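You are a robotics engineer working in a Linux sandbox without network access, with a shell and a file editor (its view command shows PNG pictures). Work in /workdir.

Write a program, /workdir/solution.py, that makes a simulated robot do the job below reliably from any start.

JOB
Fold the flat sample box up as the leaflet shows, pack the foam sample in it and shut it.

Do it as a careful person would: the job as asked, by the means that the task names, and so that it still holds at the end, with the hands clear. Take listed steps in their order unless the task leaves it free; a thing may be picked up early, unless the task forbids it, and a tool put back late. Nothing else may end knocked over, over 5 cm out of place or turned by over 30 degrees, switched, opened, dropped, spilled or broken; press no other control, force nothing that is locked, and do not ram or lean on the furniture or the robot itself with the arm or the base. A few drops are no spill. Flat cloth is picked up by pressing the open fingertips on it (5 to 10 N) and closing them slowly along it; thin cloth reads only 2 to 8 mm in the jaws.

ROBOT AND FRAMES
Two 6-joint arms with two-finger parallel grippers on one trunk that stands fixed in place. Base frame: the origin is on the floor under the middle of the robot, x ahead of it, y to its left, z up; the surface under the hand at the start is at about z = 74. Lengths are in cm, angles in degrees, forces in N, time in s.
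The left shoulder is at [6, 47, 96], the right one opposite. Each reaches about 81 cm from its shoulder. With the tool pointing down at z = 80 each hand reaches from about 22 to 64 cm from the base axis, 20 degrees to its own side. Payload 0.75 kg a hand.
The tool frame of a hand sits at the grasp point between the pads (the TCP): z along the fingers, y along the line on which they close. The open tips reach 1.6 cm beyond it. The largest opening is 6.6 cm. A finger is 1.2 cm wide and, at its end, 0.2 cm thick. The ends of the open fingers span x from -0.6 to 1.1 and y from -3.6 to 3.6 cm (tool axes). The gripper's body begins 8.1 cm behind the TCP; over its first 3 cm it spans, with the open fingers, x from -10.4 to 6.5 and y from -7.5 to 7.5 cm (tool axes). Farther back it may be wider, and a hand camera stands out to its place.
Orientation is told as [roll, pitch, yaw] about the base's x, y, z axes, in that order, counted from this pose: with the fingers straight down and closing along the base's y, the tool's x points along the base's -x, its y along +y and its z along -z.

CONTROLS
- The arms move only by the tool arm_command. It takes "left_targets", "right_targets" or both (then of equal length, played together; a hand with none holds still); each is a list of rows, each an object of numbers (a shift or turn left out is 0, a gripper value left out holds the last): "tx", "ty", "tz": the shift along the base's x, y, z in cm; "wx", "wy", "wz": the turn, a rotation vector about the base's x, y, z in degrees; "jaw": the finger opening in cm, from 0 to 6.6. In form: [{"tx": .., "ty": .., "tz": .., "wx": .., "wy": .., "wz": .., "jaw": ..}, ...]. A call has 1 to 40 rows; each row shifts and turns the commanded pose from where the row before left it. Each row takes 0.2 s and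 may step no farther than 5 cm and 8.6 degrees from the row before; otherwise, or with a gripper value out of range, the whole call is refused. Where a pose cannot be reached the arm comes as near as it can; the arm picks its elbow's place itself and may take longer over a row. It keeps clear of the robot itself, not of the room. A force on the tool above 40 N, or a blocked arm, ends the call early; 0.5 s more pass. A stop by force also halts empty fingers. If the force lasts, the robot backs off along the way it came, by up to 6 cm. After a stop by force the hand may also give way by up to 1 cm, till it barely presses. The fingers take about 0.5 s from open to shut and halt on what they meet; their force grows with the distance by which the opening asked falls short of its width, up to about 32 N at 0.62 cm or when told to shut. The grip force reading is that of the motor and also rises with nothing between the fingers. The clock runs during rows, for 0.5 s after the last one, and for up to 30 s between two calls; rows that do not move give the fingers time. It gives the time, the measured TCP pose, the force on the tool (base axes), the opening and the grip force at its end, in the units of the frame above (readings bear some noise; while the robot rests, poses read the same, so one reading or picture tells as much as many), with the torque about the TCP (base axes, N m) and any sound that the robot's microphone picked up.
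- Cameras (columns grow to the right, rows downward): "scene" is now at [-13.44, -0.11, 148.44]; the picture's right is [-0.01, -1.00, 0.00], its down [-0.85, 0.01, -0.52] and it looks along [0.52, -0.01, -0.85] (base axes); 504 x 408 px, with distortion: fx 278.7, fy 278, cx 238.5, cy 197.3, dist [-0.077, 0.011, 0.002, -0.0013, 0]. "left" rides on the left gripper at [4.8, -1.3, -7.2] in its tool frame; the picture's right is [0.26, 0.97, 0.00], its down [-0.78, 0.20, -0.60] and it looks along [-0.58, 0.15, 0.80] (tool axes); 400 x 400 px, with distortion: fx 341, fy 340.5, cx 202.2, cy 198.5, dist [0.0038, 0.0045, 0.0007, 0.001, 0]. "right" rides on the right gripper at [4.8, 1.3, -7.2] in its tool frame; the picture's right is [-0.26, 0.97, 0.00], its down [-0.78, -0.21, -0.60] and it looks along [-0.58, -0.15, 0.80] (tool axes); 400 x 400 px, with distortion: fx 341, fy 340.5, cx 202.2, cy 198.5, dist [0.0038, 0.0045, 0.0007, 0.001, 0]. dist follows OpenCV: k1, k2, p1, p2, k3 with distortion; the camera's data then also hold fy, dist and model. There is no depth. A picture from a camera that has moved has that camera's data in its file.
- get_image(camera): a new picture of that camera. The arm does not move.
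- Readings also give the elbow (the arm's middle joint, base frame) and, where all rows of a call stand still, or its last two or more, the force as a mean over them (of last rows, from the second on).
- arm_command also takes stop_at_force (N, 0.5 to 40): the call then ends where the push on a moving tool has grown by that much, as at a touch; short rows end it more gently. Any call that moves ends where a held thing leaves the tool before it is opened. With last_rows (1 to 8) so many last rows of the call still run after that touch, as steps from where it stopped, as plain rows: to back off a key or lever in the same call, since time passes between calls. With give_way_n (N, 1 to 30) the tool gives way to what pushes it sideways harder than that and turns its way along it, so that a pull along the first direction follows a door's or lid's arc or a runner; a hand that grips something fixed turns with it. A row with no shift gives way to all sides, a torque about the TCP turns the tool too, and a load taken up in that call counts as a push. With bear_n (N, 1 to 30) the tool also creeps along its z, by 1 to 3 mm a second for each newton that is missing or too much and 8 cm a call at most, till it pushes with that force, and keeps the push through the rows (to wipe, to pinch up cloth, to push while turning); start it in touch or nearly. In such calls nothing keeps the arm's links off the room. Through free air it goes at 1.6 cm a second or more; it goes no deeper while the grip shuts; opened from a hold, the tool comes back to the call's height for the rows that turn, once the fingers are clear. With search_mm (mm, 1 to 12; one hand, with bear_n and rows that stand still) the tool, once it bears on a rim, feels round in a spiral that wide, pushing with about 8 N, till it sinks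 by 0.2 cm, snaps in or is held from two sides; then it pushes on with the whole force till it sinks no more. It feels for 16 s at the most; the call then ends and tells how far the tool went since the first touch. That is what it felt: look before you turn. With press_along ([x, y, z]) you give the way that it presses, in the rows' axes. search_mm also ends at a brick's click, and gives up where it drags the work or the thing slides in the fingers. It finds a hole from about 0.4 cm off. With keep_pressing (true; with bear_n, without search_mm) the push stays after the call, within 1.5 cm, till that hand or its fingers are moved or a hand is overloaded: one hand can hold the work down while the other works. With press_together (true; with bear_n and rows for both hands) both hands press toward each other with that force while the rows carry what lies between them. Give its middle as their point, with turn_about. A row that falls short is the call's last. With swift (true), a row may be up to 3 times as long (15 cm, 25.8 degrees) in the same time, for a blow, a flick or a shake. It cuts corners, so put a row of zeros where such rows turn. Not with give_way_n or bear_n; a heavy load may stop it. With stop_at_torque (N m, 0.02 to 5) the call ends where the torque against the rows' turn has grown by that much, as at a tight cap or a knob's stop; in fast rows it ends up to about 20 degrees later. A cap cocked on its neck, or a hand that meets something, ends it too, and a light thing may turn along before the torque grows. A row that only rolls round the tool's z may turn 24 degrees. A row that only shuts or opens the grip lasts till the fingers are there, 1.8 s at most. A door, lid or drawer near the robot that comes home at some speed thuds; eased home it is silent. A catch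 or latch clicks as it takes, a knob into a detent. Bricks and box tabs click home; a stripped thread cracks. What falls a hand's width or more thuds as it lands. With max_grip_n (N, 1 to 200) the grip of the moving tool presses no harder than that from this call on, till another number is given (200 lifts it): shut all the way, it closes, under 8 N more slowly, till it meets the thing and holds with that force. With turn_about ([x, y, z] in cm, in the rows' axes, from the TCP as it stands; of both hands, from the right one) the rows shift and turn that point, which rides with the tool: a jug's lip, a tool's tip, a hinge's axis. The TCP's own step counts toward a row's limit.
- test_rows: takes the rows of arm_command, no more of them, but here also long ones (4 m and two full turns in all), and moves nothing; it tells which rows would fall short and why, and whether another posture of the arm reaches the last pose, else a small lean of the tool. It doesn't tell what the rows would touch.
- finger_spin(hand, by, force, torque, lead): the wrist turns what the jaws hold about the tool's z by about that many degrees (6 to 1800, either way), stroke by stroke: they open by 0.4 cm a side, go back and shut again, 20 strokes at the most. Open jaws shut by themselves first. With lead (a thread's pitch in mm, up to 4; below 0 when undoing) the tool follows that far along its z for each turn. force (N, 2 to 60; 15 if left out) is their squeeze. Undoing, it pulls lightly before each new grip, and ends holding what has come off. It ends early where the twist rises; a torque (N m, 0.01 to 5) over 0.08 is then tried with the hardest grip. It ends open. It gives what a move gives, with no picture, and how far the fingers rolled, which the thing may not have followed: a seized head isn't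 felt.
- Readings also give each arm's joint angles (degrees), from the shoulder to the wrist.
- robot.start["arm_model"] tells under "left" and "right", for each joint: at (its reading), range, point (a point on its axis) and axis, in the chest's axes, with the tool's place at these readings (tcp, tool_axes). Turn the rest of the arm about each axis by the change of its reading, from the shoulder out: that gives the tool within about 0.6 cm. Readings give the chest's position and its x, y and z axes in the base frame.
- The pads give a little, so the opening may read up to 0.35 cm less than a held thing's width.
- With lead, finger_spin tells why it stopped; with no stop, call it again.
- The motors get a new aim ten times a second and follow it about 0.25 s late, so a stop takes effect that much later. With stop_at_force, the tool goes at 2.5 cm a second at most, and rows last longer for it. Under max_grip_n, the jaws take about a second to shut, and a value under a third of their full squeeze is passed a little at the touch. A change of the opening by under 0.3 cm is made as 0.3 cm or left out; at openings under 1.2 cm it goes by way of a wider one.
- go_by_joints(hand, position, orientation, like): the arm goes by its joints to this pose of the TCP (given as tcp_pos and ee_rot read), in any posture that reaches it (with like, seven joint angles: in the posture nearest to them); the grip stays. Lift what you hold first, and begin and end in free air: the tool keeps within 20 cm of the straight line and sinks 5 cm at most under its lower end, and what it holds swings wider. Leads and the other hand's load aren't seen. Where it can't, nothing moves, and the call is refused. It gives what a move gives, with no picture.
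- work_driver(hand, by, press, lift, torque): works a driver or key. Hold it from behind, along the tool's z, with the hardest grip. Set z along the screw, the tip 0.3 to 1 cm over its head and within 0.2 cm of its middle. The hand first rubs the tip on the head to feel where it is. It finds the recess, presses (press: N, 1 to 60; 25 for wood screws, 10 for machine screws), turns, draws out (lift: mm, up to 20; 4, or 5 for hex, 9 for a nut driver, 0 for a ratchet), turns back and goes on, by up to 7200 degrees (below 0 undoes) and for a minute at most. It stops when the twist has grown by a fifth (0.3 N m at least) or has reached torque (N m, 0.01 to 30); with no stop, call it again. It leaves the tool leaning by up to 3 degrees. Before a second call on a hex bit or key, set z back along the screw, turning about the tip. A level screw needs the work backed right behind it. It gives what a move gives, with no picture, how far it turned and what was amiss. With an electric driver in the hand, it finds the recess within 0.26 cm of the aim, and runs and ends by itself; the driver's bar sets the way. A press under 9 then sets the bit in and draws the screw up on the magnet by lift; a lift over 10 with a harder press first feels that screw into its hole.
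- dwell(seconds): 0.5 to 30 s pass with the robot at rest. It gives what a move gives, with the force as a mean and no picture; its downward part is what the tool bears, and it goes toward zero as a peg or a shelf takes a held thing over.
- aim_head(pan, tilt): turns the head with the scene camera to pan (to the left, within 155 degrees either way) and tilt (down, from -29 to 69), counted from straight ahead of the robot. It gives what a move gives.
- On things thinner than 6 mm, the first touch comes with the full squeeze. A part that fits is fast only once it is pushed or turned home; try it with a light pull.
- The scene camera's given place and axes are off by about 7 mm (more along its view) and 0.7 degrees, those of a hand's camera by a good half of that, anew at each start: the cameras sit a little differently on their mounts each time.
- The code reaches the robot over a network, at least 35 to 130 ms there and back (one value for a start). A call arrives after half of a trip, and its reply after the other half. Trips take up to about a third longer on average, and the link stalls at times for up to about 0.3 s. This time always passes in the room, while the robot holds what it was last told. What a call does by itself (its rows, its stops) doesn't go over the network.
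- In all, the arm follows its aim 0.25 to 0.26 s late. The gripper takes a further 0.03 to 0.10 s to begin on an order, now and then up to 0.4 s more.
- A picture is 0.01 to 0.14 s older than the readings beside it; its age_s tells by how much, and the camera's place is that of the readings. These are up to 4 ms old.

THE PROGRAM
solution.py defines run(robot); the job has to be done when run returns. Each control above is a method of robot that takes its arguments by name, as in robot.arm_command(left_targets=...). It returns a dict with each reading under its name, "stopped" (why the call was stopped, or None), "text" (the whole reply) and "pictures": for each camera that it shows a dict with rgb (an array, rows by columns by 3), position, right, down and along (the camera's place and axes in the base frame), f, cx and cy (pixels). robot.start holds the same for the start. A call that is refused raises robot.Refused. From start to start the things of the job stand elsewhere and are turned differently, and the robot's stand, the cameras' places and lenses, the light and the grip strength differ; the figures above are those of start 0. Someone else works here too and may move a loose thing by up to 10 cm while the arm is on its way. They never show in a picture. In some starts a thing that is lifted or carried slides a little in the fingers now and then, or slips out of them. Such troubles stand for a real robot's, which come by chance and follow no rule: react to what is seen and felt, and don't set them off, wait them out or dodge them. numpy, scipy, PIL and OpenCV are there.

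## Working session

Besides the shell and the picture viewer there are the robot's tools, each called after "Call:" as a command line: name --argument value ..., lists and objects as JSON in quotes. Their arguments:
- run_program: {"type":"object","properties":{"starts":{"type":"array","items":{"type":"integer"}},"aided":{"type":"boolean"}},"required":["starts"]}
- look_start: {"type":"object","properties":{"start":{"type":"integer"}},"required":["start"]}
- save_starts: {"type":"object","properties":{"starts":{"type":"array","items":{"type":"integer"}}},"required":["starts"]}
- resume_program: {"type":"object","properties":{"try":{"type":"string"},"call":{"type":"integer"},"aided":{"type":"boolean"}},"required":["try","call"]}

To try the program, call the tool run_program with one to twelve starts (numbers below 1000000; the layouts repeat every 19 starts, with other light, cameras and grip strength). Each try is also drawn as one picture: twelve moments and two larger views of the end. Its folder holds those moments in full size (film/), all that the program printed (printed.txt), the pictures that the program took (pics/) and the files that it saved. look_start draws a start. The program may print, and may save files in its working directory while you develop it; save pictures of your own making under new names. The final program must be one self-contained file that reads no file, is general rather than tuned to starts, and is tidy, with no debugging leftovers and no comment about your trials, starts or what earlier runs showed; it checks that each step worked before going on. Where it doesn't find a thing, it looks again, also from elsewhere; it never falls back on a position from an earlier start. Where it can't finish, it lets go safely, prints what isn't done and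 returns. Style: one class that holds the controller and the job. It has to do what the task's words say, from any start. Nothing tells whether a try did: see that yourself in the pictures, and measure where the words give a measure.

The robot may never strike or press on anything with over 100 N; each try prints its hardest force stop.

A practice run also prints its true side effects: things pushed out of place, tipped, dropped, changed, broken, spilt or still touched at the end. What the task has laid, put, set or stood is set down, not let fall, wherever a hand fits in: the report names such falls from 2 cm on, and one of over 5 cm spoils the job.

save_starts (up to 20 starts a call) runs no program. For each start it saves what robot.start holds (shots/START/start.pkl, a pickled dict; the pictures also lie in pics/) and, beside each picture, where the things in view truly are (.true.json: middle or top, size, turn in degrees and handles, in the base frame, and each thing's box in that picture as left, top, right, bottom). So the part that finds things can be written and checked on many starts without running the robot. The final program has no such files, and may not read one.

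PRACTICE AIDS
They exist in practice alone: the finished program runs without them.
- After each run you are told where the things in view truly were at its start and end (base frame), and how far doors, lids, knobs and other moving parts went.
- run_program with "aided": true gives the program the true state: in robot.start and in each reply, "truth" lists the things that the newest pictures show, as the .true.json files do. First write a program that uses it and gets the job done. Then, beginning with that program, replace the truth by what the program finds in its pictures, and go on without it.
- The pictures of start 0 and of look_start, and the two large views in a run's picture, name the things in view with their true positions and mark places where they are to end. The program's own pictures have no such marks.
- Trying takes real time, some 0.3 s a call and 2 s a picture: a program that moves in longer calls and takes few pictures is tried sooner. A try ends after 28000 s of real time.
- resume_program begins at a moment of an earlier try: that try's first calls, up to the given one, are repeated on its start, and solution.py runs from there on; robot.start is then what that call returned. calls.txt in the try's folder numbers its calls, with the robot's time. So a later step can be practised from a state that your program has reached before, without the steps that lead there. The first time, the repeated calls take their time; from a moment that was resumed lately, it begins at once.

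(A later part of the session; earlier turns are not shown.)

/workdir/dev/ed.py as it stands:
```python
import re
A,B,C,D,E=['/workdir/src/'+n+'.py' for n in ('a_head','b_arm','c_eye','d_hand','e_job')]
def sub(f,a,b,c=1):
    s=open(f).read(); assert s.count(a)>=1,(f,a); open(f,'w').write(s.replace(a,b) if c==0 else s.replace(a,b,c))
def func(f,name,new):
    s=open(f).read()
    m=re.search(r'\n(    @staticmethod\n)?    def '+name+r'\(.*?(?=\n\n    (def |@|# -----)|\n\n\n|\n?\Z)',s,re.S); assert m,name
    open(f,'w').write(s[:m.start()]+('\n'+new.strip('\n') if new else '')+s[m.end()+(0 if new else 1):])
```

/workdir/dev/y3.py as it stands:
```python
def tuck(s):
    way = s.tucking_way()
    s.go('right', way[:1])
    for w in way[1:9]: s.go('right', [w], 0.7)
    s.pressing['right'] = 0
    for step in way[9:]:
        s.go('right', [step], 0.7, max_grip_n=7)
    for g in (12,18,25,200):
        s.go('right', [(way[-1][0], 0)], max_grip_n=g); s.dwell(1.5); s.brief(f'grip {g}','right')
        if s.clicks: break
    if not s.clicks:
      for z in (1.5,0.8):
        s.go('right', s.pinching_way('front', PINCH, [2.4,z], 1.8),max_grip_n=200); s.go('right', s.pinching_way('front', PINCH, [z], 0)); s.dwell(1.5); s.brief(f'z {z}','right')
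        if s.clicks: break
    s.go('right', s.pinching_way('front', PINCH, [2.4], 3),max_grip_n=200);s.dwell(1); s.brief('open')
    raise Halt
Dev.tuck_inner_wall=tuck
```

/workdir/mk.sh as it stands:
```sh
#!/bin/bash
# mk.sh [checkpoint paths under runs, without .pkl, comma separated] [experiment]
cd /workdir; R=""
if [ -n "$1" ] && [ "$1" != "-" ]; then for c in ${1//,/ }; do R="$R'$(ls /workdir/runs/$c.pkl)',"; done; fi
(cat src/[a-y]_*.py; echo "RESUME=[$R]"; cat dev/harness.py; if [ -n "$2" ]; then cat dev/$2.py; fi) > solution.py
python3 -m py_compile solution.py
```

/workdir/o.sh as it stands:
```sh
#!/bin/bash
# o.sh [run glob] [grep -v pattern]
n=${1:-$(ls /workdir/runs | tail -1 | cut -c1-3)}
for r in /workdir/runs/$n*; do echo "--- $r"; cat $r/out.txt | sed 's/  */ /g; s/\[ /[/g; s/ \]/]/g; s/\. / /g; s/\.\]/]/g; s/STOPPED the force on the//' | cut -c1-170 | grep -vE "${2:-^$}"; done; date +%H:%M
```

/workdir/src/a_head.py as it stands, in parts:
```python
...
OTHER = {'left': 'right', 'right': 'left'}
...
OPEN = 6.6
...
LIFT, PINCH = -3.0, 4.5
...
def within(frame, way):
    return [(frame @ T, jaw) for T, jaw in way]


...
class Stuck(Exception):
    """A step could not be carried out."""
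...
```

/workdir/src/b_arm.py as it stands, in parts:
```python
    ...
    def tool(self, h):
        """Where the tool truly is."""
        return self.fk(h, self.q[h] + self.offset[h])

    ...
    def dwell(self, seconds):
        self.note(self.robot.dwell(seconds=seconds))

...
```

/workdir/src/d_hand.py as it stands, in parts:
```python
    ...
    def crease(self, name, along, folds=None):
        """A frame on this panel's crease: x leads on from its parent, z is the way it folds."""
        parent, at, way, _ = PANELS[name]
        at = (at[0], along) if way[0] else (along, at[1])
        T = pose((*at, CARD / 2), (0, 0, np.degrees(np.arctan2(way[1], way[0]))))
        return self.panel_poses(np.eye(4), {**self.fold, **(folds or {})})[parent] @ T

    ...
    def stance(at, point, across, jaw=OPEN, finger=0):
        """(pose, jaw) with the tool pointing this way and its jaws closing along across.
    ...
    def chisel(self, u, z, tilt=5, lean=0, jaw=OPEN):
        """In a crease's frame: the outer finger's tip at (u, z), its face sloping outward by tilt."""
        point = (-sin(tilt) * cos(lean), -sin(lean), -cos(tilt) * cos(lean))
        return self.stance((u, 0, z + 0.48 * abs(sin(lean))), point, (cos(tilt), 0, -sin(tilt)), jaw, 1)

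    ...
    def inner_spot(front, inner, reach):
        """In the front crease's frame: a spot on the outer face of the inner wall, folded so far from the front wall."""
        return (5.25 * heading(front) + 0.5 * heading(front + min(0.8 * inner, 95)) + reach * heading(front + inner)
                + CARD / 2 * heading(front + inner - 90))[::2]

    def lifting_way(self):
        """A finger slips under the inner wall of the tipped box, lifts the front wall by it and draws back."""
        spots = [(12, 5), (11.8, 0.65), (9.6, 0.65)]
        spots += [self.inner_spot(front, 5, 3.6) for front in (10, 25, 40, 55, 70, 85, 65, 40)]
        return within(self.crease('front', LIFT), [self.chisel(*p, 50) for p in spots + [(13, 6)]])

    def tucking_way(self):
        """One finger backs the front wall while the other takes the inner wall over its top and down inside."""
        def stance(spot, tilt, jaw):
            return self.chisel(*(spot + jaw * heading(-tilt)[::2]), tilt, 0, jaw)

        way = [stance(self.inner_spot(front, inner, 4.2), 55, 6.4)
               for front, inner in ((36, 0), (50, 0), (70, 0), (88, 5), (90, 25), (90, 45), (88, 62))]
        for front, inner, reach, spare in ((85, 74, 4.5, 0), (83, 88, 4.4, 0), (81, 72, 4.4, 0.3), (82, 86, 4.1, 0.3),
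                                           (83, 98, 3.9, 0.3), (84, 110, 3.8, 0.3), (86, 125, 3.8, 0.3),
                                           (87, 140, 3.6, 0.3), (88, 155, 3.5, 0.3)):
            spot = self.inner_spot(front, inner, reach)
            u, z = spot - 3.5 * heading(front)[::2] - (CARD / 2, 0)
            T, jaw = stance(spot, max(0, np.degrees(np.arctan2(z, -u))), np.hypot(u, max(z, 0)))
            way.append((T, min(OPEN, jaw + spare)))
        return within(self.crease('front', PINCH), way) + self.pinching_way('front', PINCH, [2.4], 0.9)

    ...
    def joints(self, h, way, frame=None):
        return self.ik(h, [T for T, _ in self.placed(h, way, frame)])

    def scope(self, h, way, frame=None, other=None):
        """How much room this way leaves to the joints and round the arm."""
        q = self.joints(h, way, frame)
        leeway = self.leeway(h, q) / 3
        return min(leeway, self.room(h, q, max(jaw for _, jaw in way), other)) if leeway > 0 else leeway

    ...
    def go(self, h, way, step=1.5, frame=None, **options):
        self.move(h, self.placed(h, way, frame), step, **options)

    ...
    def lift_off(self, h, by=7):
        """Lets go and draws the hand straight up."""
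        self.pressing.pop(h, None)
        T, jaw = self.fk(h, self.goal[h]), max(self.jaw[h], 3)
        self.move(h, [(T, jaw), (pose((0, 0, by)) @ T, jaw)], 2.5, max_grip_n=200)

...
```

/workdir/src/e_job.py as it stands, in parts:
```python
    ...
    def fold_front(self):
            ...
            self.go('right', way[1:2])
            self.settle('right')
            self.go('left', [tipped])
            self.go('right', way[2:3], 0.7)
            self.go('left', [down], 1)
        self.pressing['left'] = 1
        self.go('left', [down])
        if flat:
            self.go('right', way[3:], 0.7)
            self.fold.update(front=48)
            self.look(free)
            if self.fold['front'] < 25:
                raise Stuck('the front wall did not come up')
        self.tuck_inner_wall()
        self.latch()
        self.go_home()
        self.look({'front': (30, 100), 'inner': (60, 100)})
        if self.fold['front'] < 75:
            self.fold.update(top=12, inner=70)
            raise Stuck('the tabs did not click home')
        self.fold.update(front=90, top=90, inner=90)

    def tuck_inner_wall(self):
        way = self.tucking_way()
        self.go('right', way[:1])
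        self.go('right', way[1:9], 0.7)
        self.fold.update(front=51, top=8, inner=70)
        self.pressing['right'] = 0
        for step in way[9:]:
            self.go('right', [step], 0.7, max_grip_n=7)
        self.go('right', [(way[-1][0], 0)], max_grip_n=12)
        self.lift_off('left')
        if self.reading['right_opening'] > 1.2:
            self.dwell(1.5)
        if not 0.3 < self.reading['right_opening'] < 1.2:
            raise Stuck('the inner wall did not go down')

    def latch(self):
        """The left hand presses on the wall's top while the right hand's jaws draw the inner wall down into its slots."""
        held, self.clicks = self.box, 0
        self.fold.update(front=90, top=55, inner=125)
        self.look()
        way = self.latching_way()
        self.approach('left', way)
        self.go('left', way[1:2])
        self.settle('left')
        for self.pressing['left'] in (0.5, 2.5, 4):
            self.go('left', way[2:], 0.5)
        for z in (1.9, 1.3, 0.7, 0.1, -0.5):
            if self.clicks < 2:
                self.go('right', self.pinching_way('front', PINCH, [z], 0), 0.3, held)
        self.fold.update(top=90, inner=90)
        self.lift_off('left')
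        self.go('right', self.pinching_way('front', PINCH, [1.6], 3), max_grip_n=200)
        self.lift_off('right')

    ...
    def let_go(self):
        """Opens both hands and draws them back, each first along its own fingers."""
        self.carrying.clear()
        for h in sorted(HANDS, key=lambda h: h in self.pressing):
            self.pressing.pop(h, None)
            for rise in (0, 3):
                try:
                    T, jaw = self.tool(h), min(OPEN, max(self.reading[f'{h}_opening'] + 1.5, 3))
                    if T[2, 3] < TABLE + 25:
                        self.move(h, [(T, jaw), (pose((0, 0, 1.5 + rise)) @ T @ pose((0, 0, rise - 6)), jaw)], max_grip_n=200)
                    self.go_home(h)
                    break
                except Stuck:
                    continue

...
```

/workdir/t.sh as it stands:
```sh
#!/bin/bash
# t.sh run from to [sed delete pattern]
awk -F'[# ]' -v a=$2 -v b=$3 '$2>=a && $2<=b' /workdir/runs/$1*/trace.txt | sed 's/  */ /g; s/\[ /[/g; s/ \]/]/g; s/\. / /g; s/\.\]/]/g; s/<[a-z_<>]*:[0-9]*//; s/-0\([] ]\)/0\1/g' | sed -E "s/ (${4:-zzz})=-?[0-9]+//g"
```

```bash
cd /workdir; ./o.sh;  ./t.sh 068 230 280 'fbe|nbe|back|lid|flap|fw|nw'
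```

```text
--- /workdir/runs/068_start4
== fold_front call 217 t=483 cpu=1
 #218 look 398/4 [36 0.5 2.3] err[-0.6 -0 -0.8] front=2(-0) inner=-1(0) nfe=97(78)
 foam [34.9 -40.8 180] true [36 -40.8 1]
 arranged front 0s
 #220 look 252/30 [36 0.5 2.4] err[-0.6 -0 -0.8] nfe=97(78)
 #226 look 308/10 [35.8 0.4 2.4] err[-0.7 -0.1 -0.7] nfe=97(78)
 #236 look 314/18 [35.5 0.2 2.8] err[-0.7 -0.1 -0.6] front=37(36) inner=1(1) nfe=97(87)
#255 grip 12 r:[4.5 -8.8 2.6] miss[-0 0 -0.2] j0.34 [36.3 0.4 4.8] tilt 1 front=90 top=1 inner=1 fs=84 ffe=90 fbe=76 fw=1 ns=90 nfe=90 nbe=89
#257 grip 18 r:[4.6 -8.8 2.4] miss[-0.1 0 -0] j0.3 [36.3 0.4 4.8] front=90 top=1 inner=1 fs=84 ffe=90 fbe=76 fw=1 ns=90 nfe=90 nbe=89
#259 grip 25 r:[4.6 -8.8 2.5] miss[-0.1 0 -0.1] j0.27 [36.3 0.4 4.8] front=90 top=1 inner=1 fs=84 ffe=90 fbe=76 fw=1 ns=90 nfe=90 nbe=89
#261 grip 200 r:[4.6 -8.8 2.5] miss[-0.1 0 -0.1] j0.27 [36.3 0.4 4.8] front=90 top=1 inner=1 fs=84 ffe=90 fbe=76 fw=1 ns=90 nfe=90 nbe=89
#264 z 1.5 r:[4.7 -8.7 2] miss[-0.2 -0.2 -0.5] j0.3 [36.4 0.5 5.7] front=90 top=-4 inner=-4 fs=84 ffe=90 fbe=76 fw=1 ns=90 nfe=90 nbe=89
#267 z 0.8 r:[4.9 -8.4 2] miss[-0.3 -0.4 -1.2] j0.3 [36.4 0.7 6.6] front=90 top=-4 inner=-5 fs=84 ffe=90 fbe=76 fw=1 ns=90 nfe=90 nbe=89
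#269 open [36.4 0.7 6.6] front=76 top=2 inner=2 fs=84 ffe=88 fbe=76 fw=1 ns=90 nfe=89 nbe=89
end 269 564.0 cpu=3
#269 final [36.4 0.7 6.6] front=76 top=2 inner=2 fs=84 ffe=88 fbe=76 fw=1 ns=90 nfe=89 nbe=89
01:40
#230 fold_front:1516 l:[-9.1 2 6] miss[0.2 0 0.2] j0.08 [36.2 0.5 3.3] tilt 11 fs=84 ffe=88 ns=91 nfe=78
#231 fold_front:1517 r:[-2.9 -16.4 3.4] miss[-0.1 -0.1 -0.2] j6.57 [36.2 0.5 3.3] tilt 11 fs=84 ffe=88 ns=91 nfe=78
#232 fold_front:1518 l:[-9.8 2.1 2.5] miss[0 -0.1 -0.2] j0.08 [36.1 0.7 3.7] tilt 1 front=6 top=3 inner=2 fs=84 ffe=88 ns=90 nfe=78
#233 fold_front:1520 l:[-9.7 2 2.3] miss[-0.1 0 0] j0.08 [36.1 0.6 3.6] front=6 top=3 inner=3 fs=84 ffe=88 ns=90 nfe=78
#234 fold_front:1522 r:[-2.9 -13.2 9.2] miss[-0.1 -0.2 0] j6.57 [36.2 0.3 3.4] front=46 top=2 inner=2 fs=84 ffe=88 ns=90 nfe=78
#235 fold_front:1522 r:[-3 -19.9 8.9] miss[0 0 -0.3] j6.57 [36.2 0.3 3.4] front=36 top=1 inner=1 fs=84 ffe=88 ns=90 nfe=78
#237 tuck:1832 r:[4.2 -19.1 3] miss[0.3 0.1 0.3] j6.57 [36.2 0.3 3.2] front=33 fs=84 ffe=88 ns=90 nfe=87
#238 tuck:1833 r:[4.7 -17.3 5.3] miss[-0.2 -0.1 -0.3] j6.57 [36.2 0.3 3.2] front=33 fs=84 ffe=88 ns=90 nfe=87
#239 tuck:1833 r:[4.4 -14.5 6.6] miss[0.1 0.1 0.1] j6.57 [36.2 0.3 3.2] front=33 fs=84 ffe=88 ns=90 nfe=87
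#240 tuck:1833 r:[4.5 -11 7.2] miss[0 0.1 0.2] j6.57 [36.2 0.2 3.5] front=50 fs=84 ffe=88 ns=90 nfe=88
#241 tuck:1833 r:[4.7 -8.9 7.7] miss[-0.2 -0.1 -0.7] j6.5 [36.3 0.3 4] front=71 fs=84 ffe=88 ns=89 nfe=89
#242 tuck:1833 r:[4.5 -8 5.4] miss[0 0.3 0.7] j6.61 [36.3 0.3 4] front=75 fs=84 ffe=88 ns=90 nfe=89
#243 tuck:1833 r:[4.5 -7.2 5.3] miss[0 0.1 -0.1] j6.61 [36.3 0.3 4] front=90 fs=84 ffe=90 ns=90 nfe=90
#244 tuck:1833 r:[4.3 -7 5.3] miss[0.2 -0.1 0.2] j5.66 [36.3 0.4 4.5] tilt 2 front=87 top=-1 inner=-2 fs=84 ffe=89 ns=91 nfe=90
#245 tuck:1833 r:[4.5 -7.3 4.9] miss[0 0 0.1] j5.4 [36.3 0.4 4.5] tilt 2 front=80 top=-1 inner=-1 fs=84 ffe=88 ns=91 nfe=89
#246 tuck:1836 r:[4.8 -7.6 5.6] miss[-0.3 0 0] j6.16 [36.3 0.4 4.5] tilt 1 front=76 top=-1 inner=-1 fs=84 ffe=88 ns=90 nfe=89
#247 tuck:1836 r:[4.5 -7.6 4.6] miss[0 0.1 0.4] j5.59 [36.3 0.4 4.5] front=74 top=-1 inner=-1 fs=84 ffe=88 ns=90 nfe=89
#248 tuck:1836 r:[4.4 -7.3 4.4] miss[0.1 -0.1 0.1] j4.94 [36.3 0.4 4.6] tilt 1 front=81 top=-1 inner=-1 fs=84 ffe=88 ns=91 nfe=89
#249 tuck:1836 r:[4.4 -7.3 4.1] miss[0.1 -0.1 0] j4.67 [36.3 0.4 4.6] tilt 2 front=81 top=-1 inner=-1 fs=84 ffe=88 ns=91 nfe=89
#250 tuck:1836 r:[4.5 -7.3 3.5] miss[0 -0.2 -0.1] j3.99 [36.3 0.4 4.6] tilt 1 front=86 top=-1 inner=-1 fs=84 ffe=89 ns=91 nfe=90
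#251 tuck:1836 r:[4.5 -7.6 2.9] miss[0 -0.2 -0.2] j3.46 [36.3 0.4 4.6] front=87 top=-1 inner=-1 fs=84 ffe=89 ns=90 nfe=90
#252 tuck:1836 r:[4.6 -8 2.4] miss[-0.1 -0.2 -0.2] j2.62 [36.3 0.4 4.6] front=87 top=-1 inner=-1 fs=84 ffe=89 ns=90 nfe=89
#253 tuck:1836 r:[4.6 -8.7 2.5] miss[-0.1 -0.1 -0.1] j1.14 [36.3 0.4 4.6] front=87 top=1 inner=1 fs=84 ffe=89 ns=90 nfe=90
#254 tuck:1838 r:[4.6 -8.8 2.5] miss[-0.1 0 -0.1] j0.34 [36.3 0.5 4.9] front=90 top=1 inner=1 fs=84 ffe=90 ns=90 nfe=90
#256 tuck:1838 r:[4.6 -8.8 2.4] miss[-0.1 0 0] j0.3 [36.3 0.4 4.8] front=90 top=1 inner=1 fs=84 ffe=90 ns=90 nfe=90
#258 tuck:1838 r:[4.6 -8.8 2.5] miss[-0.1 0 -0.1] j0.27 [36.3 0.4 4.8] front=90 top=1 inner=1 fs=84 ffe=90 ns=90 nfe=90
#260 tuck:1838 r:[4.6 -8.8 2.5] miss[-0.1 0 -0.1] j0.27 [36.3 0.4 4.8] front=90 top=1 inner=1 fs=84 ffe=90 ns=90 nfe=90
#262 tuck:1842 r:[4.6 -8.5 2.1] miss[-0.1 -0.3 -0.6] j1.79 [36.3 0.4 4.8] front=83 top=1 inner=1 fs=84 ffe=89 ns=89 nfe=89
#263 tuck:1842 r:[4.8 -8.6 2] miss[-0.2 -0.2 -0.5] j0.3 [36.4 0.5 5.7] front=90 top=-4 inner=-4 fs=84 ffe=90 ns=90 nfe=90
#265 tuck:1842 r:[4.6 -8.2 2] miss[-0.1 -0.7 -1.2] j1.82 [36.4 0.5 5.7] front=86 top=-2 inner=-2 fs=84 ffe=89 ns=89 nfe=89
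#266 tuck:1842 r:[4.8 -8.4 1.9] miss[-0.3 -0.4 -1.1] j0.3 [36.4 0.7 6.6] front=90 top=-4 inner=-5 fs=84 ffe=90 ns=90 nfe=90
#268 tuck:1844 r:[4.7 -8.4 2.7] miss[-0.2 -0.4 -0.3] j3.04 [36.4 0.7 6.6] front=76 top=2 inner=2 fs=84 ffe=88 ns=90 nfe=89
```

```bash
cd /workdir; cat > /tmp/e3.py <<'E'
exec(open('dev/ed.py').read())
sub(D,"""        spots += [self.inner_spot(front, 5, 3.6) for front in (10, 25, 40, 55, 70, 85, 65, 40)]
        return within(self.crease('front', LIFT), [self.chisel(*p, 50) for p in spots + [(13, 6)]])
""","""        spots += [self.inner_spot(front, 8, 3.6) for front in (10, 25, 40, 55, 70, 88, 65, 40, 22)]
        return within(self.crease('front', LIFT), [self.chisel(*p, 50) for p in spots + [(17, 4)]])
""")
sub(D,"""        way = [stance(self.inner_spot(front, inner, 4.2), 55, 6.4)
               for front, inner in ((36, 0), (50, 0), (70, 0), (88, 5), (90, 25), (90, 45), (88, 62))]""",
"""        way = [stance(np.array([13, 4.5]), 55, 3), stance(self.inner_spot(26, 0, 4), 55, 3)]
        way += [stance(self.inner_spot(front, inner, 4.2), 55, 6.4)
                for front, inner in ((48, 0), (70, 0), (88, 5), (90, 25), (90, 45), (88, 62))]""")
sub(E,"""            self.go('right', way[3:], 0.7)
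""","""            self.go('right', way[3:-4], 1)
            self.dwell(1.5)
            self.go('right', way[-4:])
""")
sub(E,"self.go('right', way[1:9], 0.7)","self.go('right', way[1:10], 0.7)")
sub(E,"for step in way[9:]:","for step in way[10:]:")
E
python3 /tmp/e3.py; sed -i 's/way\[1:9\]/way[1:10]/; s/way\[9:\]/way[10:]/' dev/y3.py
./mk.sh 065_start4/ck_fold_front y3
```

```text
(no output)
```

Call:
resume_program --try "065_start4" --call 217 --aided true

```text
start 4: the program ran to its end; ended at 567 s after 56 calls; force stops 0; side effects: sample box left side is still touched; picture: runs/069_start4/film.png
truly, at the start (base frame, cm): flat sample box middle [36.2, 4.1, 74.1], turned 10.0 degrees; foam sample middle [36.8, -24.4, 75.7], turned 47.0 degrees; flat sample box inside top [36.2, 4.3, 74.2], turned 10.0 degrees; flat sample box inner wall middle [39.2, -12.8, 74.1], turned to -0.0 degrees (shut 90.0, open 0.0); flat sample box left front ear middle [26.2, -9.5, 74.1], turned to -0.0 degrees (shut 90.0, open 0.0); flat sample box wall top middle [38.7, -10.0, 74.1], turned to -0.0 degrees (shut 90.0, open 0.0); flat sample box front wall middle [38.2, -7.3, 74.1], turned to -0.0 degrees (shut 90.0, open 0.0); flat sample box back wall middle [34.1, 15.5, 74.1], turned to -0.0 degrees (shut 90.0, open 0.0); flat sample box left back ear middle [22.2, 13.3, 74.1], turned to 0.0 degrees (shut 90.0, open 0.0); flat sample box lid middle [32.1, 26.5, 74.1], turned to 0.0 degrees (shut 90.0, open 0.0); flat sample box right back ear middle [46.1, 17.6, 74.1], turned to 0.0 degrees (shut 90.0, open 0.0); flat sample box left side middle [24.2, 2.0, 74.1], turned to 0.0 degrees (shut 90.0, open 0.0); flat sample box left lid wing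 middle [20.9, 24.9, 74.1], turned to 0.0 degrees (shut 90.0, open 0.0); flat sample box right side middle [48.2, 6.3, 74.1], turned to 0.0 degrees (shut 90.0, open 0.0); flat sample box right front ear middle [50.2, -5.2, 74.1], turned to -0.0 degrees (shut 90.0, open 0.0); flat sample box right lid wing middle [43.2, 28.9, 74.1], turned to 0.0 degrees (shut 90.0, open 0.0)
truly, at the end (base frame, cm): flat sample box middle [36.3, 0.4, 74.1], turned 4.0 degrees; foam sample middle [36.0, -40.8, 75.7], turned 1.0 degrees; flat sample box left side middle [26.7, -0.2, 76.7], turned to 89.6 degrees (shut 90.0, open 0.0); flat sample box inner wall middle [36.9, -8.0, 76.9], turned to 100.3 degrees (shut 90.0, open 0.0); flat sample box front wall middle [36.9, -8.5, 76.8], turned to 89.6 degrees (shut 90.0, open 0.0); flat sample box wall top middle [36.9, -8.3, 79.4], turned to 78.8 degrees (shut 90.0, open 0.0); flat sample box right side middle [45.9, 1.1, 76.7], turned to 88.8 degrees (shut 90.0, open 0.0); flat sample box back wall middle [35.4, 12.0, 74.1], turned to 0.2 degrees (shut 90.0, open 0.0); flat sample box left lid wing middle [23.3, 22.7, 74.1], turned to 0.7 degrees (shut 90.0, open 0.0); flat sample box lid middle [34.6, 23.2, 74.1], turned to -0.0 degrees (shut 90.0, open 0.0); flat sample box right lid wing middle [45.9, 24.3, 74.1], turned to 1.3 degrees (shut 90.0, open 0.0); leaflet for the sample box middle [70.5, 5.5, 87.3], turned -93.0 degrees; flat sample box lid flap middle [33.9, 33.9, 74.1], turned to 0.0 degrees (shut 90.0, open 0.0)
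truly, parts that move: flat sample box inner wall turns from 90 (shut) to 0 (open) degrees: -0 at the start, -0 to 106.9 on the way, 100.3 at the end; flat sample box left front ear turns from 90 (shut) to 0 (open) degrees: -0 at the start, -0 to 94.9 on the way, 89.6 at the end; flat sample box wall top turns from 90 (shut) to 0 (open) degrees: -0 at the start, -0 to 101.2 on the way, 78.8 at the end; flat sample box front wall turns from 90 (shut) to 0 (open) degrees: -0 at the start, -0 to 90.6 on the way, 89.6 at the end; flat sample box back wall turns from 90 (shut) to 0 (open) degrees: -0 at the start, -0.5 to 0.7 on the way, 0.2 at the end; flat sample box left back ear turns from 90 (shut) to 0 (open) degrees: 0 at the start, 0 to 0 on the way, 0 at the end; flat sample box lid turns from 90 (shut) to 0 (open) degrees: 0 at the start, -0.2 to 0.2 on the way, -0 at the end; flat sample box right back ear turns from 90 (shut) to 0 (open) degrees: 0 at the start, 0 to 75.6 on the way, 75.6 at the end
```

```bash
cd /workdir; ./o.sh | tail -12;  ./t.sh 069 233 280 'fbe|nbe|back|lid|flap|fw|nw'
```

```text
 #254 STOPPED stopped in row 1 (right hand): the held thing left the tool; the commanded pose is now the measured one
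 #255 STOPPED stopped in row 1 (right hand): the held thing left the tool; the commanded pose is now the measured one
#259 grip 12 r:[4.2 -8.9 2.1] miss[0.3 0.1 0.3] j1.56 [36.1 0.3 2.9] front=89 top=97 inner=67 fs=90 ffe=90 fbe=76 fw=1 ns=90 nfe=90 nbe=89
#261 grip 18 r:[4.4 -8.8 2.5] miss[0.1 0 -0.1] j1.29 [36.3 0.4 3.6] tilt 1 front=89 top=88 inner=80 fs=90 ffe=90 fbe=76 fw=1 ns=90 nfe=90 nbe=89
#263 grip 25 r:[4.7 -8.8 2.3] miss[-0.2 -0 0.1] j0.53 [36.3 0.7 4.5] tilt 1 front=90 top=74 inner=106 fs=89 ffe=90 fbe=76 fw=1 ns=90 nfe=90 nbe=89
#265 grip 200 r:[4.4 -9.1 2.1] miss[0.1 0.3 0.3] j0.53 [36.1 0.5 3.7] front=90 top=74 inner=106 fs=89 ffe=90 fbe=76 fw=1 ns=90 nfe=90 nbe=89
#268 z 1.5 r:[4.3 -9 1] miss[0.2 0.3 0.5] j0.53 [36.2 0.5 3.9] front=90 top=74 inner=107 fs=89 ffe=90 fbe=76 fw=1 ns=90 nfe=90 nbe=89
#271 z 0.8 r:[4.5 -8.9 0.7] miss[0 0.1 0.1] j0.53 [36.3 0.6 4.5] tilt 1 front=90 top=76 inner=104 fs=89 ffe=90 fbe=76 fw=1 ns=90 nfe=90 nbe=89
#273 open [36.2 0.6 4] front=90 top=79 inner=100 fs=89 ffe=90 fbe=76 fw=1 ns=90 nfe=90 nbe=89
end 273 567.4 cpu=3
#273 final [36.2 0.6 4] front=90 top=79 inner=100 fs=89 ffe=90 fbe=76 fw=1 ns=90 nfe=90 nbe=89
01:43
#233 fold_front:1521 l:[-9.7 2 2.4] miss[-0.1 0 -0.1] j0.08 [36.2 0.7 3.9] front=5 top=3 inner=3 fs=84 ffe=88 ns=90 nfe=78
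#234 fold_front:1523 r:[-3 -6.9 12.1] miss[0 0.1 -0.2] j6.57 [36.2 0.6 4] front=85 top=7 inner=6 fs=84 ffe=89 ns=89 nfe=78
#236 fold_front:1525 r:[-2.7 -23.7 6.8] miss[-0.2 -0.2 -0.2] j6.57 [36.2 0.6 3.9] front=43 top=1 inner=1 fs=84 ffe=88 ns=89 nfe=78
#238 tuck:1835 r:[4.4 -23.1 3] miss[0.1 0.2 0.4] j3.0 [36.2 0.6 3.9] front=43 top=1 inner=1 fs=84 ffe=88 ns=89 nfe=87
#239 tuck:1836 r:[4.5 -18.7 3.1] miss[0 -0.1 0] j3.0 [36.2 0.6 3.9] front=43 top=1 inner=1 fs=84 ffe=88 ns=89 nfe=87
#240 tuck:1836 r:[4.6 -17.7 5] miss[-0.1 0.1 -0.2] j6.38 [36.2 0.6 3.9] front=48 top=1 inner=1 fs=84 ffe=88 ns=89 nfe=87
#241 tuck:1836 r:[4.4 -14.3 6.8] miss[0.1 -0.1 0] j6.35 [36.2 0.6 3.9] front=70 top=2 inner=2 fs=84 ffe=88 ns=89 nfe=89
#242 tuck:1836 r:[4.5 -10.9 7.2] miss[0 0 0.2] j6.35 [36.2 0.6 3.9] front=88 top=4 inner=3 fs=84 ffe=89 ns=89 nfe=90
#243 tuck:1836 r:[4.6 -9.2 7.1] miss[-0.1 0.2 -0.1] j6.35 [36.2 0.6 3.9] front=90 top=12 inner=11 fs=84 ffe=91 ns=89 nfe=90
#244 tuck:1836 r:[4.6 -7.7 6.3] miss[-0.1 0.1 -0.1] j6.35 [36.2 0.6 3.9] front=91 top=30 inner=14 fs=84 ffe=92 ns=89 nfe=90
#245 tuck:1836 r:[4.8 -7.3 5.2] miss[-0.3 0.2 0] j6.42 [36.2 0.6 4] front=91 top=44 inner=13 fs=84 ffe=94 ns=89 nfe=94
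#246 tuck:1836 r:[4.3 -7 5.5] miss[0.3 -0.2 -0.1] j5.81 [36.2 0.6 4.2] front=91 top=54 inner=12 fs=84 ffe=96 ns=89 nfe=95
#247 tuck:1836 r:[4.3 -7 4.9] miss[0.2 -0.2 0] j5.4 [36.2 0.6 4.2] front=91 top=66 inner=13 fs=86 ffe=96 ns=89 nfe=94
#248 tuck:1839 r:[4.4 -7.5 5.5] miss[0.2 -0.1 0.1] j5.93 [36.2 0.6 4.2] front=86 top=58 inner=8 fs=85 ffe=89 ns=89 nfe=89
#249 tuck:1839 r:[4.3 -7.3 4.8] miss[0.2 -0.1 0.2] j5.62 [36.2 0.6 4.2] front=89 top=68 inner=10 fs=86 ffe=97 ns=89 nfe=90
#250 tuck:1839 r:[4.4 -7.2 4.6] miss[0.1 -0.2 -0.1] j4.98 [36.2 0.6 4.2] front=89 top=77 inner=12 fs=88 ffe=98 ns=89 nfe=90
#251 tuck:1839 r:[4.4 -7.3 4.2] miss[0.1 -0.2 -0.2] j4.67 [36.2 0.6 4.2] front=89 top=89 inner=12 fs=90 ffe=95 ns=89 nfe=90
#252 tuck:1839 r:[4.4 -7.4 3.6] miss[0.1 -0.1 -0.2] j3.99 [36.2 0.6 4.2] front=89 top=98 inner=20 fs=90 ffe=91 ns=90 nfe=91
#253 tuck:1839 r:[4.6 -7.5 3] miss[0 -0.3 -0.3] j3.5 [36.2 0.6 4.2] front=90 top=100 inner=29 fs=90 ffe=90 ns=90 nfe=92
#254 tuck:1839 r:[4.6 -8.1 2.4] miss[0 -0.1 -0.2] j2.36 [36.2 0.6 4.2] front=90 top=101 inner=48 fs=90 ffe=90 ns=90 nfe=91
#255 tuck:1839 r:[4.6 -8.1 2.4] miss[-0.1 -0.1 -0.2] j2.32 [36.2 0.6 4] front=90 top=101 inner=49 fs=90 ffe=90 ns=90 nfe=90
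#256 tuck:1839 r:[4.6 -8.1 2.3] miss[-0.1 -0.1 0] j2.32 [36.2 0.6 4] front=90 top=101 inner=50 fs=90 ffe=90 ns=90 nfe=90
#257 tuck:1839 r:[4.3 -8.6 2] miss[0.2 -0.1 0.4] j1.67 [36.2 0.4 3.1] front=90 top=100 inner=63 fs=90 ffe=90 ns=90 nfe=90
#258 tuck:1841 r:[4.2 -8.8 2.1] miss[0.3 0 0.3] j1.56 [36.1 0.3 2.9] front=89 top=98 inner=66 fs=90 ffe=90 ns=90 nfe=90
#260 tuck:1841 r:[4.3 -8.8 2.3] miss[0.2 0 0.1] j1.44 [36.2 0.4 3.2] tilt 1 front=89 top=94 inner=72 fs=90 ffe=90 ns=90 nfe=90
#262 tuck:1841 r:[4.7 -8.8 2.3] miss[-0.2 0 0.1] j0.53 [36.3 0.7 4.5] tilt 1 front=90 top=74 inner=107 fs=89 ffe=90 ns=90 nfe=90
#264 tuck:1841 r:[4.4 -9 2.1] miss[0.1 0.2 0.3] j0.53 [36.2 0.5 3.7] front=90 top=74 inner=106 fs=89 ffe=90 ns=90 nfe=90
#266 tuck:1845 r:[4.3 -9 1.1] miss[0.2 0.3 0.4] j1.82 [36.1 0.5 3.7] front=90 top=73 inner=105 fs=89 ffe=90 ns=90 nfe=90
#267 tuck:1845 r:[4.3 -9.1 1] miss[0.2 0.3 0.5] j0.53 [36.2 0.5 3.9] front=90 top=73 inner=107 fs=89 ffe=90 ns=90 nfe=90
#269 tuck:1845 r:[4.3 -9 0.3] miss[0.2 0.2 0.5] j1.82 [36.2 0.5 3.9] front=90 top=73 inner=105 fs=89 ffe=90 ns=90 nfe=90
#270 tuck:1845 r:[4.4 -8.9 0.6] miss[0.1 0.1 0.2] j0.53 [36.2 0.6 4.3] tilt 1 front=90 top=76 inner=104 fs=89 ffe=90 ns=90 nfe=90
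#272 tuck:1847 r:[4.4 -8.9 2.1] miss[0.1 0.1 0.3] j3.04 [36.2 0.5 4.2] front=90 top=78 inner=101 fs=89 ffe=90 ns=90 nfe=90
```

```bash
cd /workdir; cat > /tmp/e4.py <<'E'
exec(open('dev/ed.py').read())
func(E,'tuck_inner_wall','''
    def tuck_inner_wall(self):
        way = self.tucking_way()
        self.go('right', way[:1])
        self.go('right', way[1:10], 0.7)
        self.fold.update(front=51, top=55, inner=30)
        self.pressing['right'] = 0
        for step in way[10:]:
            self.go('right', [step], 0.7, max_grip_n=7)
        for grip in (200, 12):
            self.go('right', [(way[-1][0], 0)], max_grip_n=grip)
            self.dwell(1)
        self.lift_off('left')
        if not 0.4 < self.reading['right_opening'] < 1.2:
            raise Stuck('the inner wall did not go down')
''')
sub(E,"self.fold.update(front=90, top=55, inner=125)","self.fold.update(front=90, top=74, inner=106)")
sub(E,"self.fold.update(top=12, inner=70)\n","self.fold.update(top=55, inner=50)\n")
sub(E,"""                    T, jaw = self.tool(h), min(OPEN, max(self.reading[f'{h}_opening'] + 1.5, 3))
""","""                    T, jaw = self.tool(h), self.jaw[h] if self.jaw[h] and self.jaw[h] > 1.4 else OPEN
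""")
E
python3 /tmp/e4.py; ./mk.sh 065_start4/ck_fold_front
```

```text
(no output)
```

Call:
resume_program --try "065_start4" --call 217 --aided true

```text
start 4: the program ran to its end; ended at 584 s after 45 calls; force stops 0; side effects: none; picture: runs/070_start4/film.png
truly, at the start (base frame, cm): flat sample box middle [36.2, 4.1, 74.1], turned 10.0 degrees; foam sample middle [36.8, -24.4, 75.7], turned 47.0 degrees; flat sample box inside top [36.2, 4.3, 74.2], turned 10.0 degrees; flat sample box inner wall middle [39.2, -12.8, 74.1], turned to -0.0 degrees (shut 90.0, open 0.0); flat sample box left front ear middle [26.2, -9.5, 74.1], turned to -0.0 degrees (shut 90.0, open 0.0); flat sample box wall top middle [38.7, -10.0, 74.1], turned to -0.0 degrees (shut 90.0, open 0.0); flat sample box front wall middle [38.2, -7.3, 74.1], turned to -0.0 degrees (shut 90.0, open 0.0); flat sample box back wall middle [34.1, 15.5, 74.1], turned to -0.0 degrees (shut 90.0, open 0.0); flat sample box left back ear middle [22.2, 13.3, 74.1], turned to 0.0 degrees (shut 90.0, open 0.0); flat sample box lid middle [32.1, 26.5, 74.1], turned to 0.0 degrees (shut 90.0, open 0.0); flat sample box right back ear middle [46.1, 17.6, 74.1], turned to 0.0 degrees (shut 90.0, open 0.0); flat sample box left side middle [24.2, 2.0, 74.1], turned to 0.0 degrees (shut 90.0, open 0.0); flat sample box left lid wing middle [20.9, 24.9, 74.1], turned to 0.0 degrees (shut 90.0, open 0.0); flat sample box right side middle [48.2, 6.3, 74.1], turned to 0.0 degrees (shut 90.0, open 0.0); flat sample box right front ear middle [50.2, -5.2, 74.1], turned to -0.0 degrees (shut 90.0, open 0.0); flat sample box right lid wing middle [43.2, 28.9, 74.1], turned to 0.0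 degrees (shut 90.0, open 0.0)
truly, at the end (base frame, cm): flat sample box middle [29.1, -8.1, 74.1], turned -83.0 degrees; foam sample middle [36.0, -40.8, 75.7], turned 1.0 degrees; flat sample box inside top [29.2, -8.1, 74.2], turned -83.0 degrees; flat sample box right side middle [30.3, -18.6, 76.5], turned to 67.2 degrees (shut 90.0, open 0.0); flat sample box right front ear middle [21.2, -16.9, 77.6], turned to 86.6 degrees (shut 90.0, open 0.0); flat sample box right back ear middle [39.3, -15.0, 77.5], turned to 76.3 degrees (shut 90.0, open 0.0); flat sample box right lid wing middle [53.4, -16.7, 74.2], turned to 1.0 degrees (shut 90.0, open 0.0)
truly, parts that move: flat sample box inner wall turns from 90 (shut) to 0 (open) degrees: -0 at the start, -0.4 to 1.3 on the way, 0.5 at the end; flat sample box left front ear turns from 90 (shut) to 0 (open) degrees: -0 at the start, -0 to 77.6 on the way, 77.6 at the end; flat sample box wall top turns from 90 (shut) to 0 (open) degrees: -0 at the start, -0.4 to 1.4 on the way, 0.4 at the end; flat sample box front wall turns from 90 (shut) to 0 (open) degrees: -0 at the start, -0.6 to 4 on the way, -0.6 at the end; flat sample box back wall turns from 90 (shut) to 0 (open) degrees: -0 at the start, -3.4 to 2.4 on the way, -0.4 at the end; flat sample box left back ear turns from 90 (shut) to 0 (open) degrees: 0 at the start, 0 to 77.3 on the way, 77.3 at the end; flat sample box lid turns from 90 (shut) to 0 (open) degrees: 0 at the start, -1.8 to 2.1 on the way, 0.4 at the end; flat sample box right back ear turns from 90 (shut) to 0 (open) degrees: 0 at the start, 0 to 76.3 on the way, 76.3 at the end
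While folding the front wall: a move ended early: stopped in row 16 (left hand): the arm was blocked; the commanded pose is now the measured one.
While folding the front wall: a move ended early: stopped in row 22 (left hand): the arm was blocked; the commanded pose is now the measured one.
```

```bash
cd /workdir; ./o.sh
```

```text
--- /workdir/runs/070_start4
== fold_front call 217 t=483 cpu=1
 #218 look 398/4 [36 0.5 2.3] err[-0.6 -0 -0.8] front=2(-0) inner=-1(0) nfe=97(78)
 foam [34.9 -40.8 180] true [36 -40.8 1]
 arranged front 0s
 #220 look 251/26 [36 0.5 2.4] err[-0.6 -0 -0.8] nfe=97(78)
 #226 look 302/12 [35.8 0.4 2.8] err[-0.6 -0.1 -0.6] nfe=97(78)
 #229 STOPPED stopped in row 16 (left hand): the arm was blocked; the commanded pose is now the measured one
 LET GO <run_path>.Stuck: a move ended early: stopped in row 16 (left hand): the arm was blocked; the commanded pose is now the measured one
== fold_front2 call 233 t=520 cpu=2
 #234 look 385/9 [33.3 -8.3 -33.3] err[-0.8 0.1 -0.9] front=6(0) inner=-6(-0) nfe=97(78)
 foam [34.9 -40.8 180] true [36 -40.8 1]
 drag to [36.2 1.8 4]
 #236 look 265/12 [33.3 -8.3 -33.2] err[-0.8 0.1 -1] nfe=97(78) nbe=89(77)
 #247 look 405/3 [36.3 1.7 3.7] err[-0.7 -0.1 -0.7] nfe=97(78) nbe=89(77)
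 foam [34.9 -40.8 180] true [36 -40.8 1]
 arranged front 1s
 #249 look 258/11 [36.3 1.7 3.9] err[-0.7 -0.1 -0.7] nfe=97(78) nbe=89(77)
 #255 look 311/10 [36 1.2 1.9] err[-0.6 -0.1 -0.7] nfe=97(78) nbe=89(77)
 #258 STOPPED stopped in row 22 (left hand): the arm was blocked; the commanded pose is now the measured one
 LET GO <run_path>.Stuck: a move ended early: stopped in row 22 (left hand): the arm was blocked; the commanded pose is now the measured one
== fold_front3 call 262 t=584 cpu=5
end 262 584.1 cpu=5
#262 final fs=67 ffe=87 fbe=76 fw=1 ns=69 nfe=78 nbe=77 nw=1
01:46
```

```bash
cd /workdir; cat > /tmp/e5.py <<'E'
exec(open('dev/ed.py').read())
func(D,'merit','''
    def merit(self, h, way, frame=None, then=(), other=None):
        """The scope of this way and then of the other hand's ways; this hand's better order of fingers is chosen."""
        merits, kept = [], self.flip[OTHER[h]]
        for self.flip[h] in (0, 1):
            merit = self.scope(h, way, frame, other)
            for theirs in then:
                if merit > max(merits, default=-np.inf):
                    merit = min(merit, self.merit(OTHER[h], theirs, frame, other=self.joints(h, way[-1:], frame)[0]))
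            merits.append(merit)
        self.flip.update({h: int(np.argmax(merits)), OTHER[h]: kept})
        return max(merits)
''')
E
python3 /tmp/e5.py; grep -n "merit(" src/*.py | cut -c1-150; ./mk.sh 065_start4/ck_fold_front
```

```text
src/d_hand.py:165:    def merit(self, h, way, frame=None, then=(), other=None):
src/d_hand.py:172:                    merit = min(merit, self.merit(OTHER[h], theirs, frame, other=self.joints(h, way[-1:], frame)[0]))
src/d_hand.py:179:        if self.merit(h, way, frame, then) < 0:
src/d_hand.py:284:            worst = min(worst, self.merit(h, way, box, then, other=False))
src/d_hand.py:345:                    choices.append((min(self.merit(h, way), room, 2.2) + gain, -len(choices), h, way, pinched, stations[-1]))
src/d_hand.py:364:                self.merit(hand, each, level(place), other=False)
src/d_hand.py:393:        handy = (T for T in targets if self.merit('right', self.foam_way((8, 0.6)), T) > 3)
src/d_hand.py:398:        grips = [(h, lean) for lean in leans for h in HANDS[::-1] if self.merit(h, self.foam_way((8, 0.6), lean=lean), self.foam) > 
src/d_hand.py:401:            if self.merit(h, down + within(inverse(self.foam) @ target, down), self.foam) > 2:
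src/e_job.py:133:                    if self.merit(holder, hold, then=tasks[0][2] + options[name, spot][0][2], other=False) > 1.5:
src/e_job.py:302:            if self.merit('right', down, self.foam) < 2.2:
```

Call:
resume_program --try "065_start4" --call 217 --aided true

```text
start 4: the program ran to its end; ended at 626 s after 72 calls; force stops 1, the hardest at 40 N; side effects: none; picture: runs/071_start4/film.png
truly, at the start (base frame, cm): flat sample box middle [36.2, 4.1, 74.1], turned 10.0 degrees; foam sample middle [36.8, -24.4, 75.7], turned 47.0 degrees; flat sample box inside top [36.2, 4.3, 74.2], turned 10.0 degrees; flat sample box inner wall middle [39.2, -12.8, 74.1], turned to -0.0 degrees (shut 90.0, open 0.0); flat sample box left front ear middle [26.2, -9.5, 74.1], turned to -0.0 degrees (shut 90.0, open 0.0); flat sample box wall top middle [38.7, -10.0, 74.1], turned to -0.0 degrees (shut 90.0, open 0.0); flat sample box front wall middle [38.2, -7.3, 74.1], turned to -0.0 degrees (shut 90.0, open 0.0); flat sample box back wall middle [34.1, 15.5, 74.1], turned to -0.0 degrees (shut 90.0, open 0.0); flat sample box left back ear middle [22.2, 13.3, 74.1], turned to 0.0 degrees (shut 90.0, open 0.0); flat sample box lid middle [32.1, 26.5, 74.1], turned to 0.0 degrees (shut 90.0, open 0.0); flat sample box right back ear middle [46.1, 17.6, 74.1], turned to 0.0 degrees (shut 90.0, open 0.0); flat sample box left side middle [24.2, 2.0, 74.1], turned to 0.0 degrees (shut 90.0, open 0.0); flat sample box left lid wing middle [20.9, 24.9, 74.1], turned to 0.0 degrees (shut 90.0, open 0.0); flat sample box right side middle [48.2, 6.3, 74.1], turned to 0.0 degrees (shut 90.0, open 0.0); flat sample box right front ear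 middle [50.2, -5.2, 74.1], turned to -0.0 degrees (shut 90.0, open 0.0); flat sample box right lid wing middle [43.2, 28.9, 74.1], turned to 0.0 degrees (shut 90.0, open 0.0)
truly, at the end (base frame, cm): flat sample box middle [35.7, -0.4, 74.1], turned 4.0 degrees; foam sample middle [57.2, -40.5, 75.7], turned 46.0 degrees; flat sample box inside top [35.7, -0.3, 74.2], turned 4.0 degrees; flat sample box lid flap middle [33.2, 33.1, 74.1], turned to 0.0 degrees (shut 90.0, open 0.0); flat sample box lid middle [34.0, 22.3, 74.1], turned to -0.0 degrees (shut 90.0, open 0.0); flat sample box left lid wing middle [22.7, 21.8, 74.1], turned to 0.5 degrees (shut 90.0, open 0.0); flat sample box right lid wing middle [45.3, 23.5, 74.1], turned to 0.5 degrees (shut 90.0, open 0.0); flat sample box inner wall middle [36.4, -10.7, 80.5], turned to 25.0 degrees (shut 90.0, open 0.0); flat sample box front wall middle [36.5, -11.0, 76.1], turned to 51.5 degrees (shut 90.0, open 0.0); flat sample box left front ear middle [29.5, -9.8, 76.8], turned to 87.2 degrees (shut 90.0, open 0.0); flat sample box back wall middle [34.8, 11.1, 74.1], turned to 0.0 degrees (shut 90.0, open 0.0); flat sample box right back ear middle [42.1, 9.5, 76.9], turned to 75.6 degrees (shut 90.0, open 0.0); flat sample box right front ear middle [43.2, -8.7, 77.0], turned to 88.0 degrees (shut 90.0, open 0.0)
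truly, parts that move: flat sample box inner wall turns from 90 (shut) to 0 (open) degrees: -0 at the start, -0 to 80.5 on the way, 25 at the end; flat sample box left front ear turns from 90 (shut) to 0 (open) degrees: -0 at the start, -0 to 92.1 on the way, 87.2 at the end; flat sample box wall top turns from 90 (shut) to 0 (open) degrees: -0 at the start, -0 to 102.6 on the way, 57.5 at the end; flat sample box front wall turns from 90 (shut) to 0 (open) degrees: -0 at the start, -0 to 90.6 on the way, 51.5 at the end; flat sample box back wall turns from 90 (shut) to 0 (open) degrees: -0 at the start, -0.5 to 0.4 on the way, 0 at the end; flat sample box left back ear turns from 90 (shut) to 0 (open) degrees: 0 at the start, 0 to 0 on the way, 0 at the end; flat sample box lid turns from 90 (shut) to 0 (open) degrees: 0 at the start, -0.2 to 0.1 on the way, -0 at the end; flat sample box right back ear turns from 90 (shut) to 0 (open) degrees: 0 at the start, 0 to 75.6 on the way, 75.6 at the end
While folding the front wall: the inner wall did not go down.
While folding the front wall: a move ended early: stopped in row 3 (right hand): the force on the tool passed its limit at 40 N (the readings are from after the stop); the commanded pose is now the measured one.
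```

```bash
cd /workdir; ./o.sh
```

```text
--- /workdir/runs/071_start4
== fold_front call 217 t=483 cpu=1
 #218 look 398/5 [36 0.5 2.3] err[-0.6 -0 -0.9] front=2(-0) inner=-1(0) nfe=97(78)
 foam [34.9 -40.8 180] true [36 -40.8 1]
 arranged front 0s
 #220 look 250/27 [36 0.5 2.4] err[-0.6 -0 -0.8] nfe=97(78)
 #225 look 302/8 [35.6 0.4 2.7] err[-0.7 -0 -0.7] nfe=97(78)
 #235 look 302/17 [35.3 0.4 3.2] err[-0.7 -0.1 -0.5] front=43(43) inner=-0(1) nfe=97(87)
 #246 STOPPED stopped in row 1 (right hand): the held thing left the tool; the commanded pose is now the measured one
 LET GO <run_path>.Stuck: the inner wall did not go down
== fold_front2 call 256 t=559 cpu=3
 #257 look 375/9 [35.5 -0.3 2.5] err[-0.7 -0 -0.7] front=48(52) inner=49(46) nfe=97(87)
 foam [34.9 -40.8 180] true [36 -40.8 1]
 carry foam [34.9 -40.8 180]
 #273 look 374/10 [35.5 -0.3 2.5] err[-0.7 -0 -0.7] nfe=97(87)
 foam [55.9 -40.6 -135.8] true [57.2 -40.5 46]
 to [55.9 -40.6 -135.8]
 arranged front 2s
 #275 look 240/12 [35.6 -0.3 2.6] err[-0.6 -0 -0.8] nfe=97(87)
 #280 look 266/11 [35.1 -0.4 3] err[-0.7 -0.1 -0.8] nfe=97(87)
 #285 STOPPED stopped in row 3 (right hand): the force on the tool passed its limit at 40 N (the readings are from after the stop); the commanded pose is now the me
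 LET GO <run_path>.Stuck: a move ended early: stopped in row 3 (right hand): the force on the tool passed its limit at 40 N (the readings are from after the stop); the co
== fold_front3 call 289 t=626 cpu=6
end 289 625.6 cpu=6
#289 final [35.6 -0.4 4.2] front=52 top=58 inner=25 fs=84 ffe=88 fbe=76 ns=87 nfe=87 nbe=89
01:51
```

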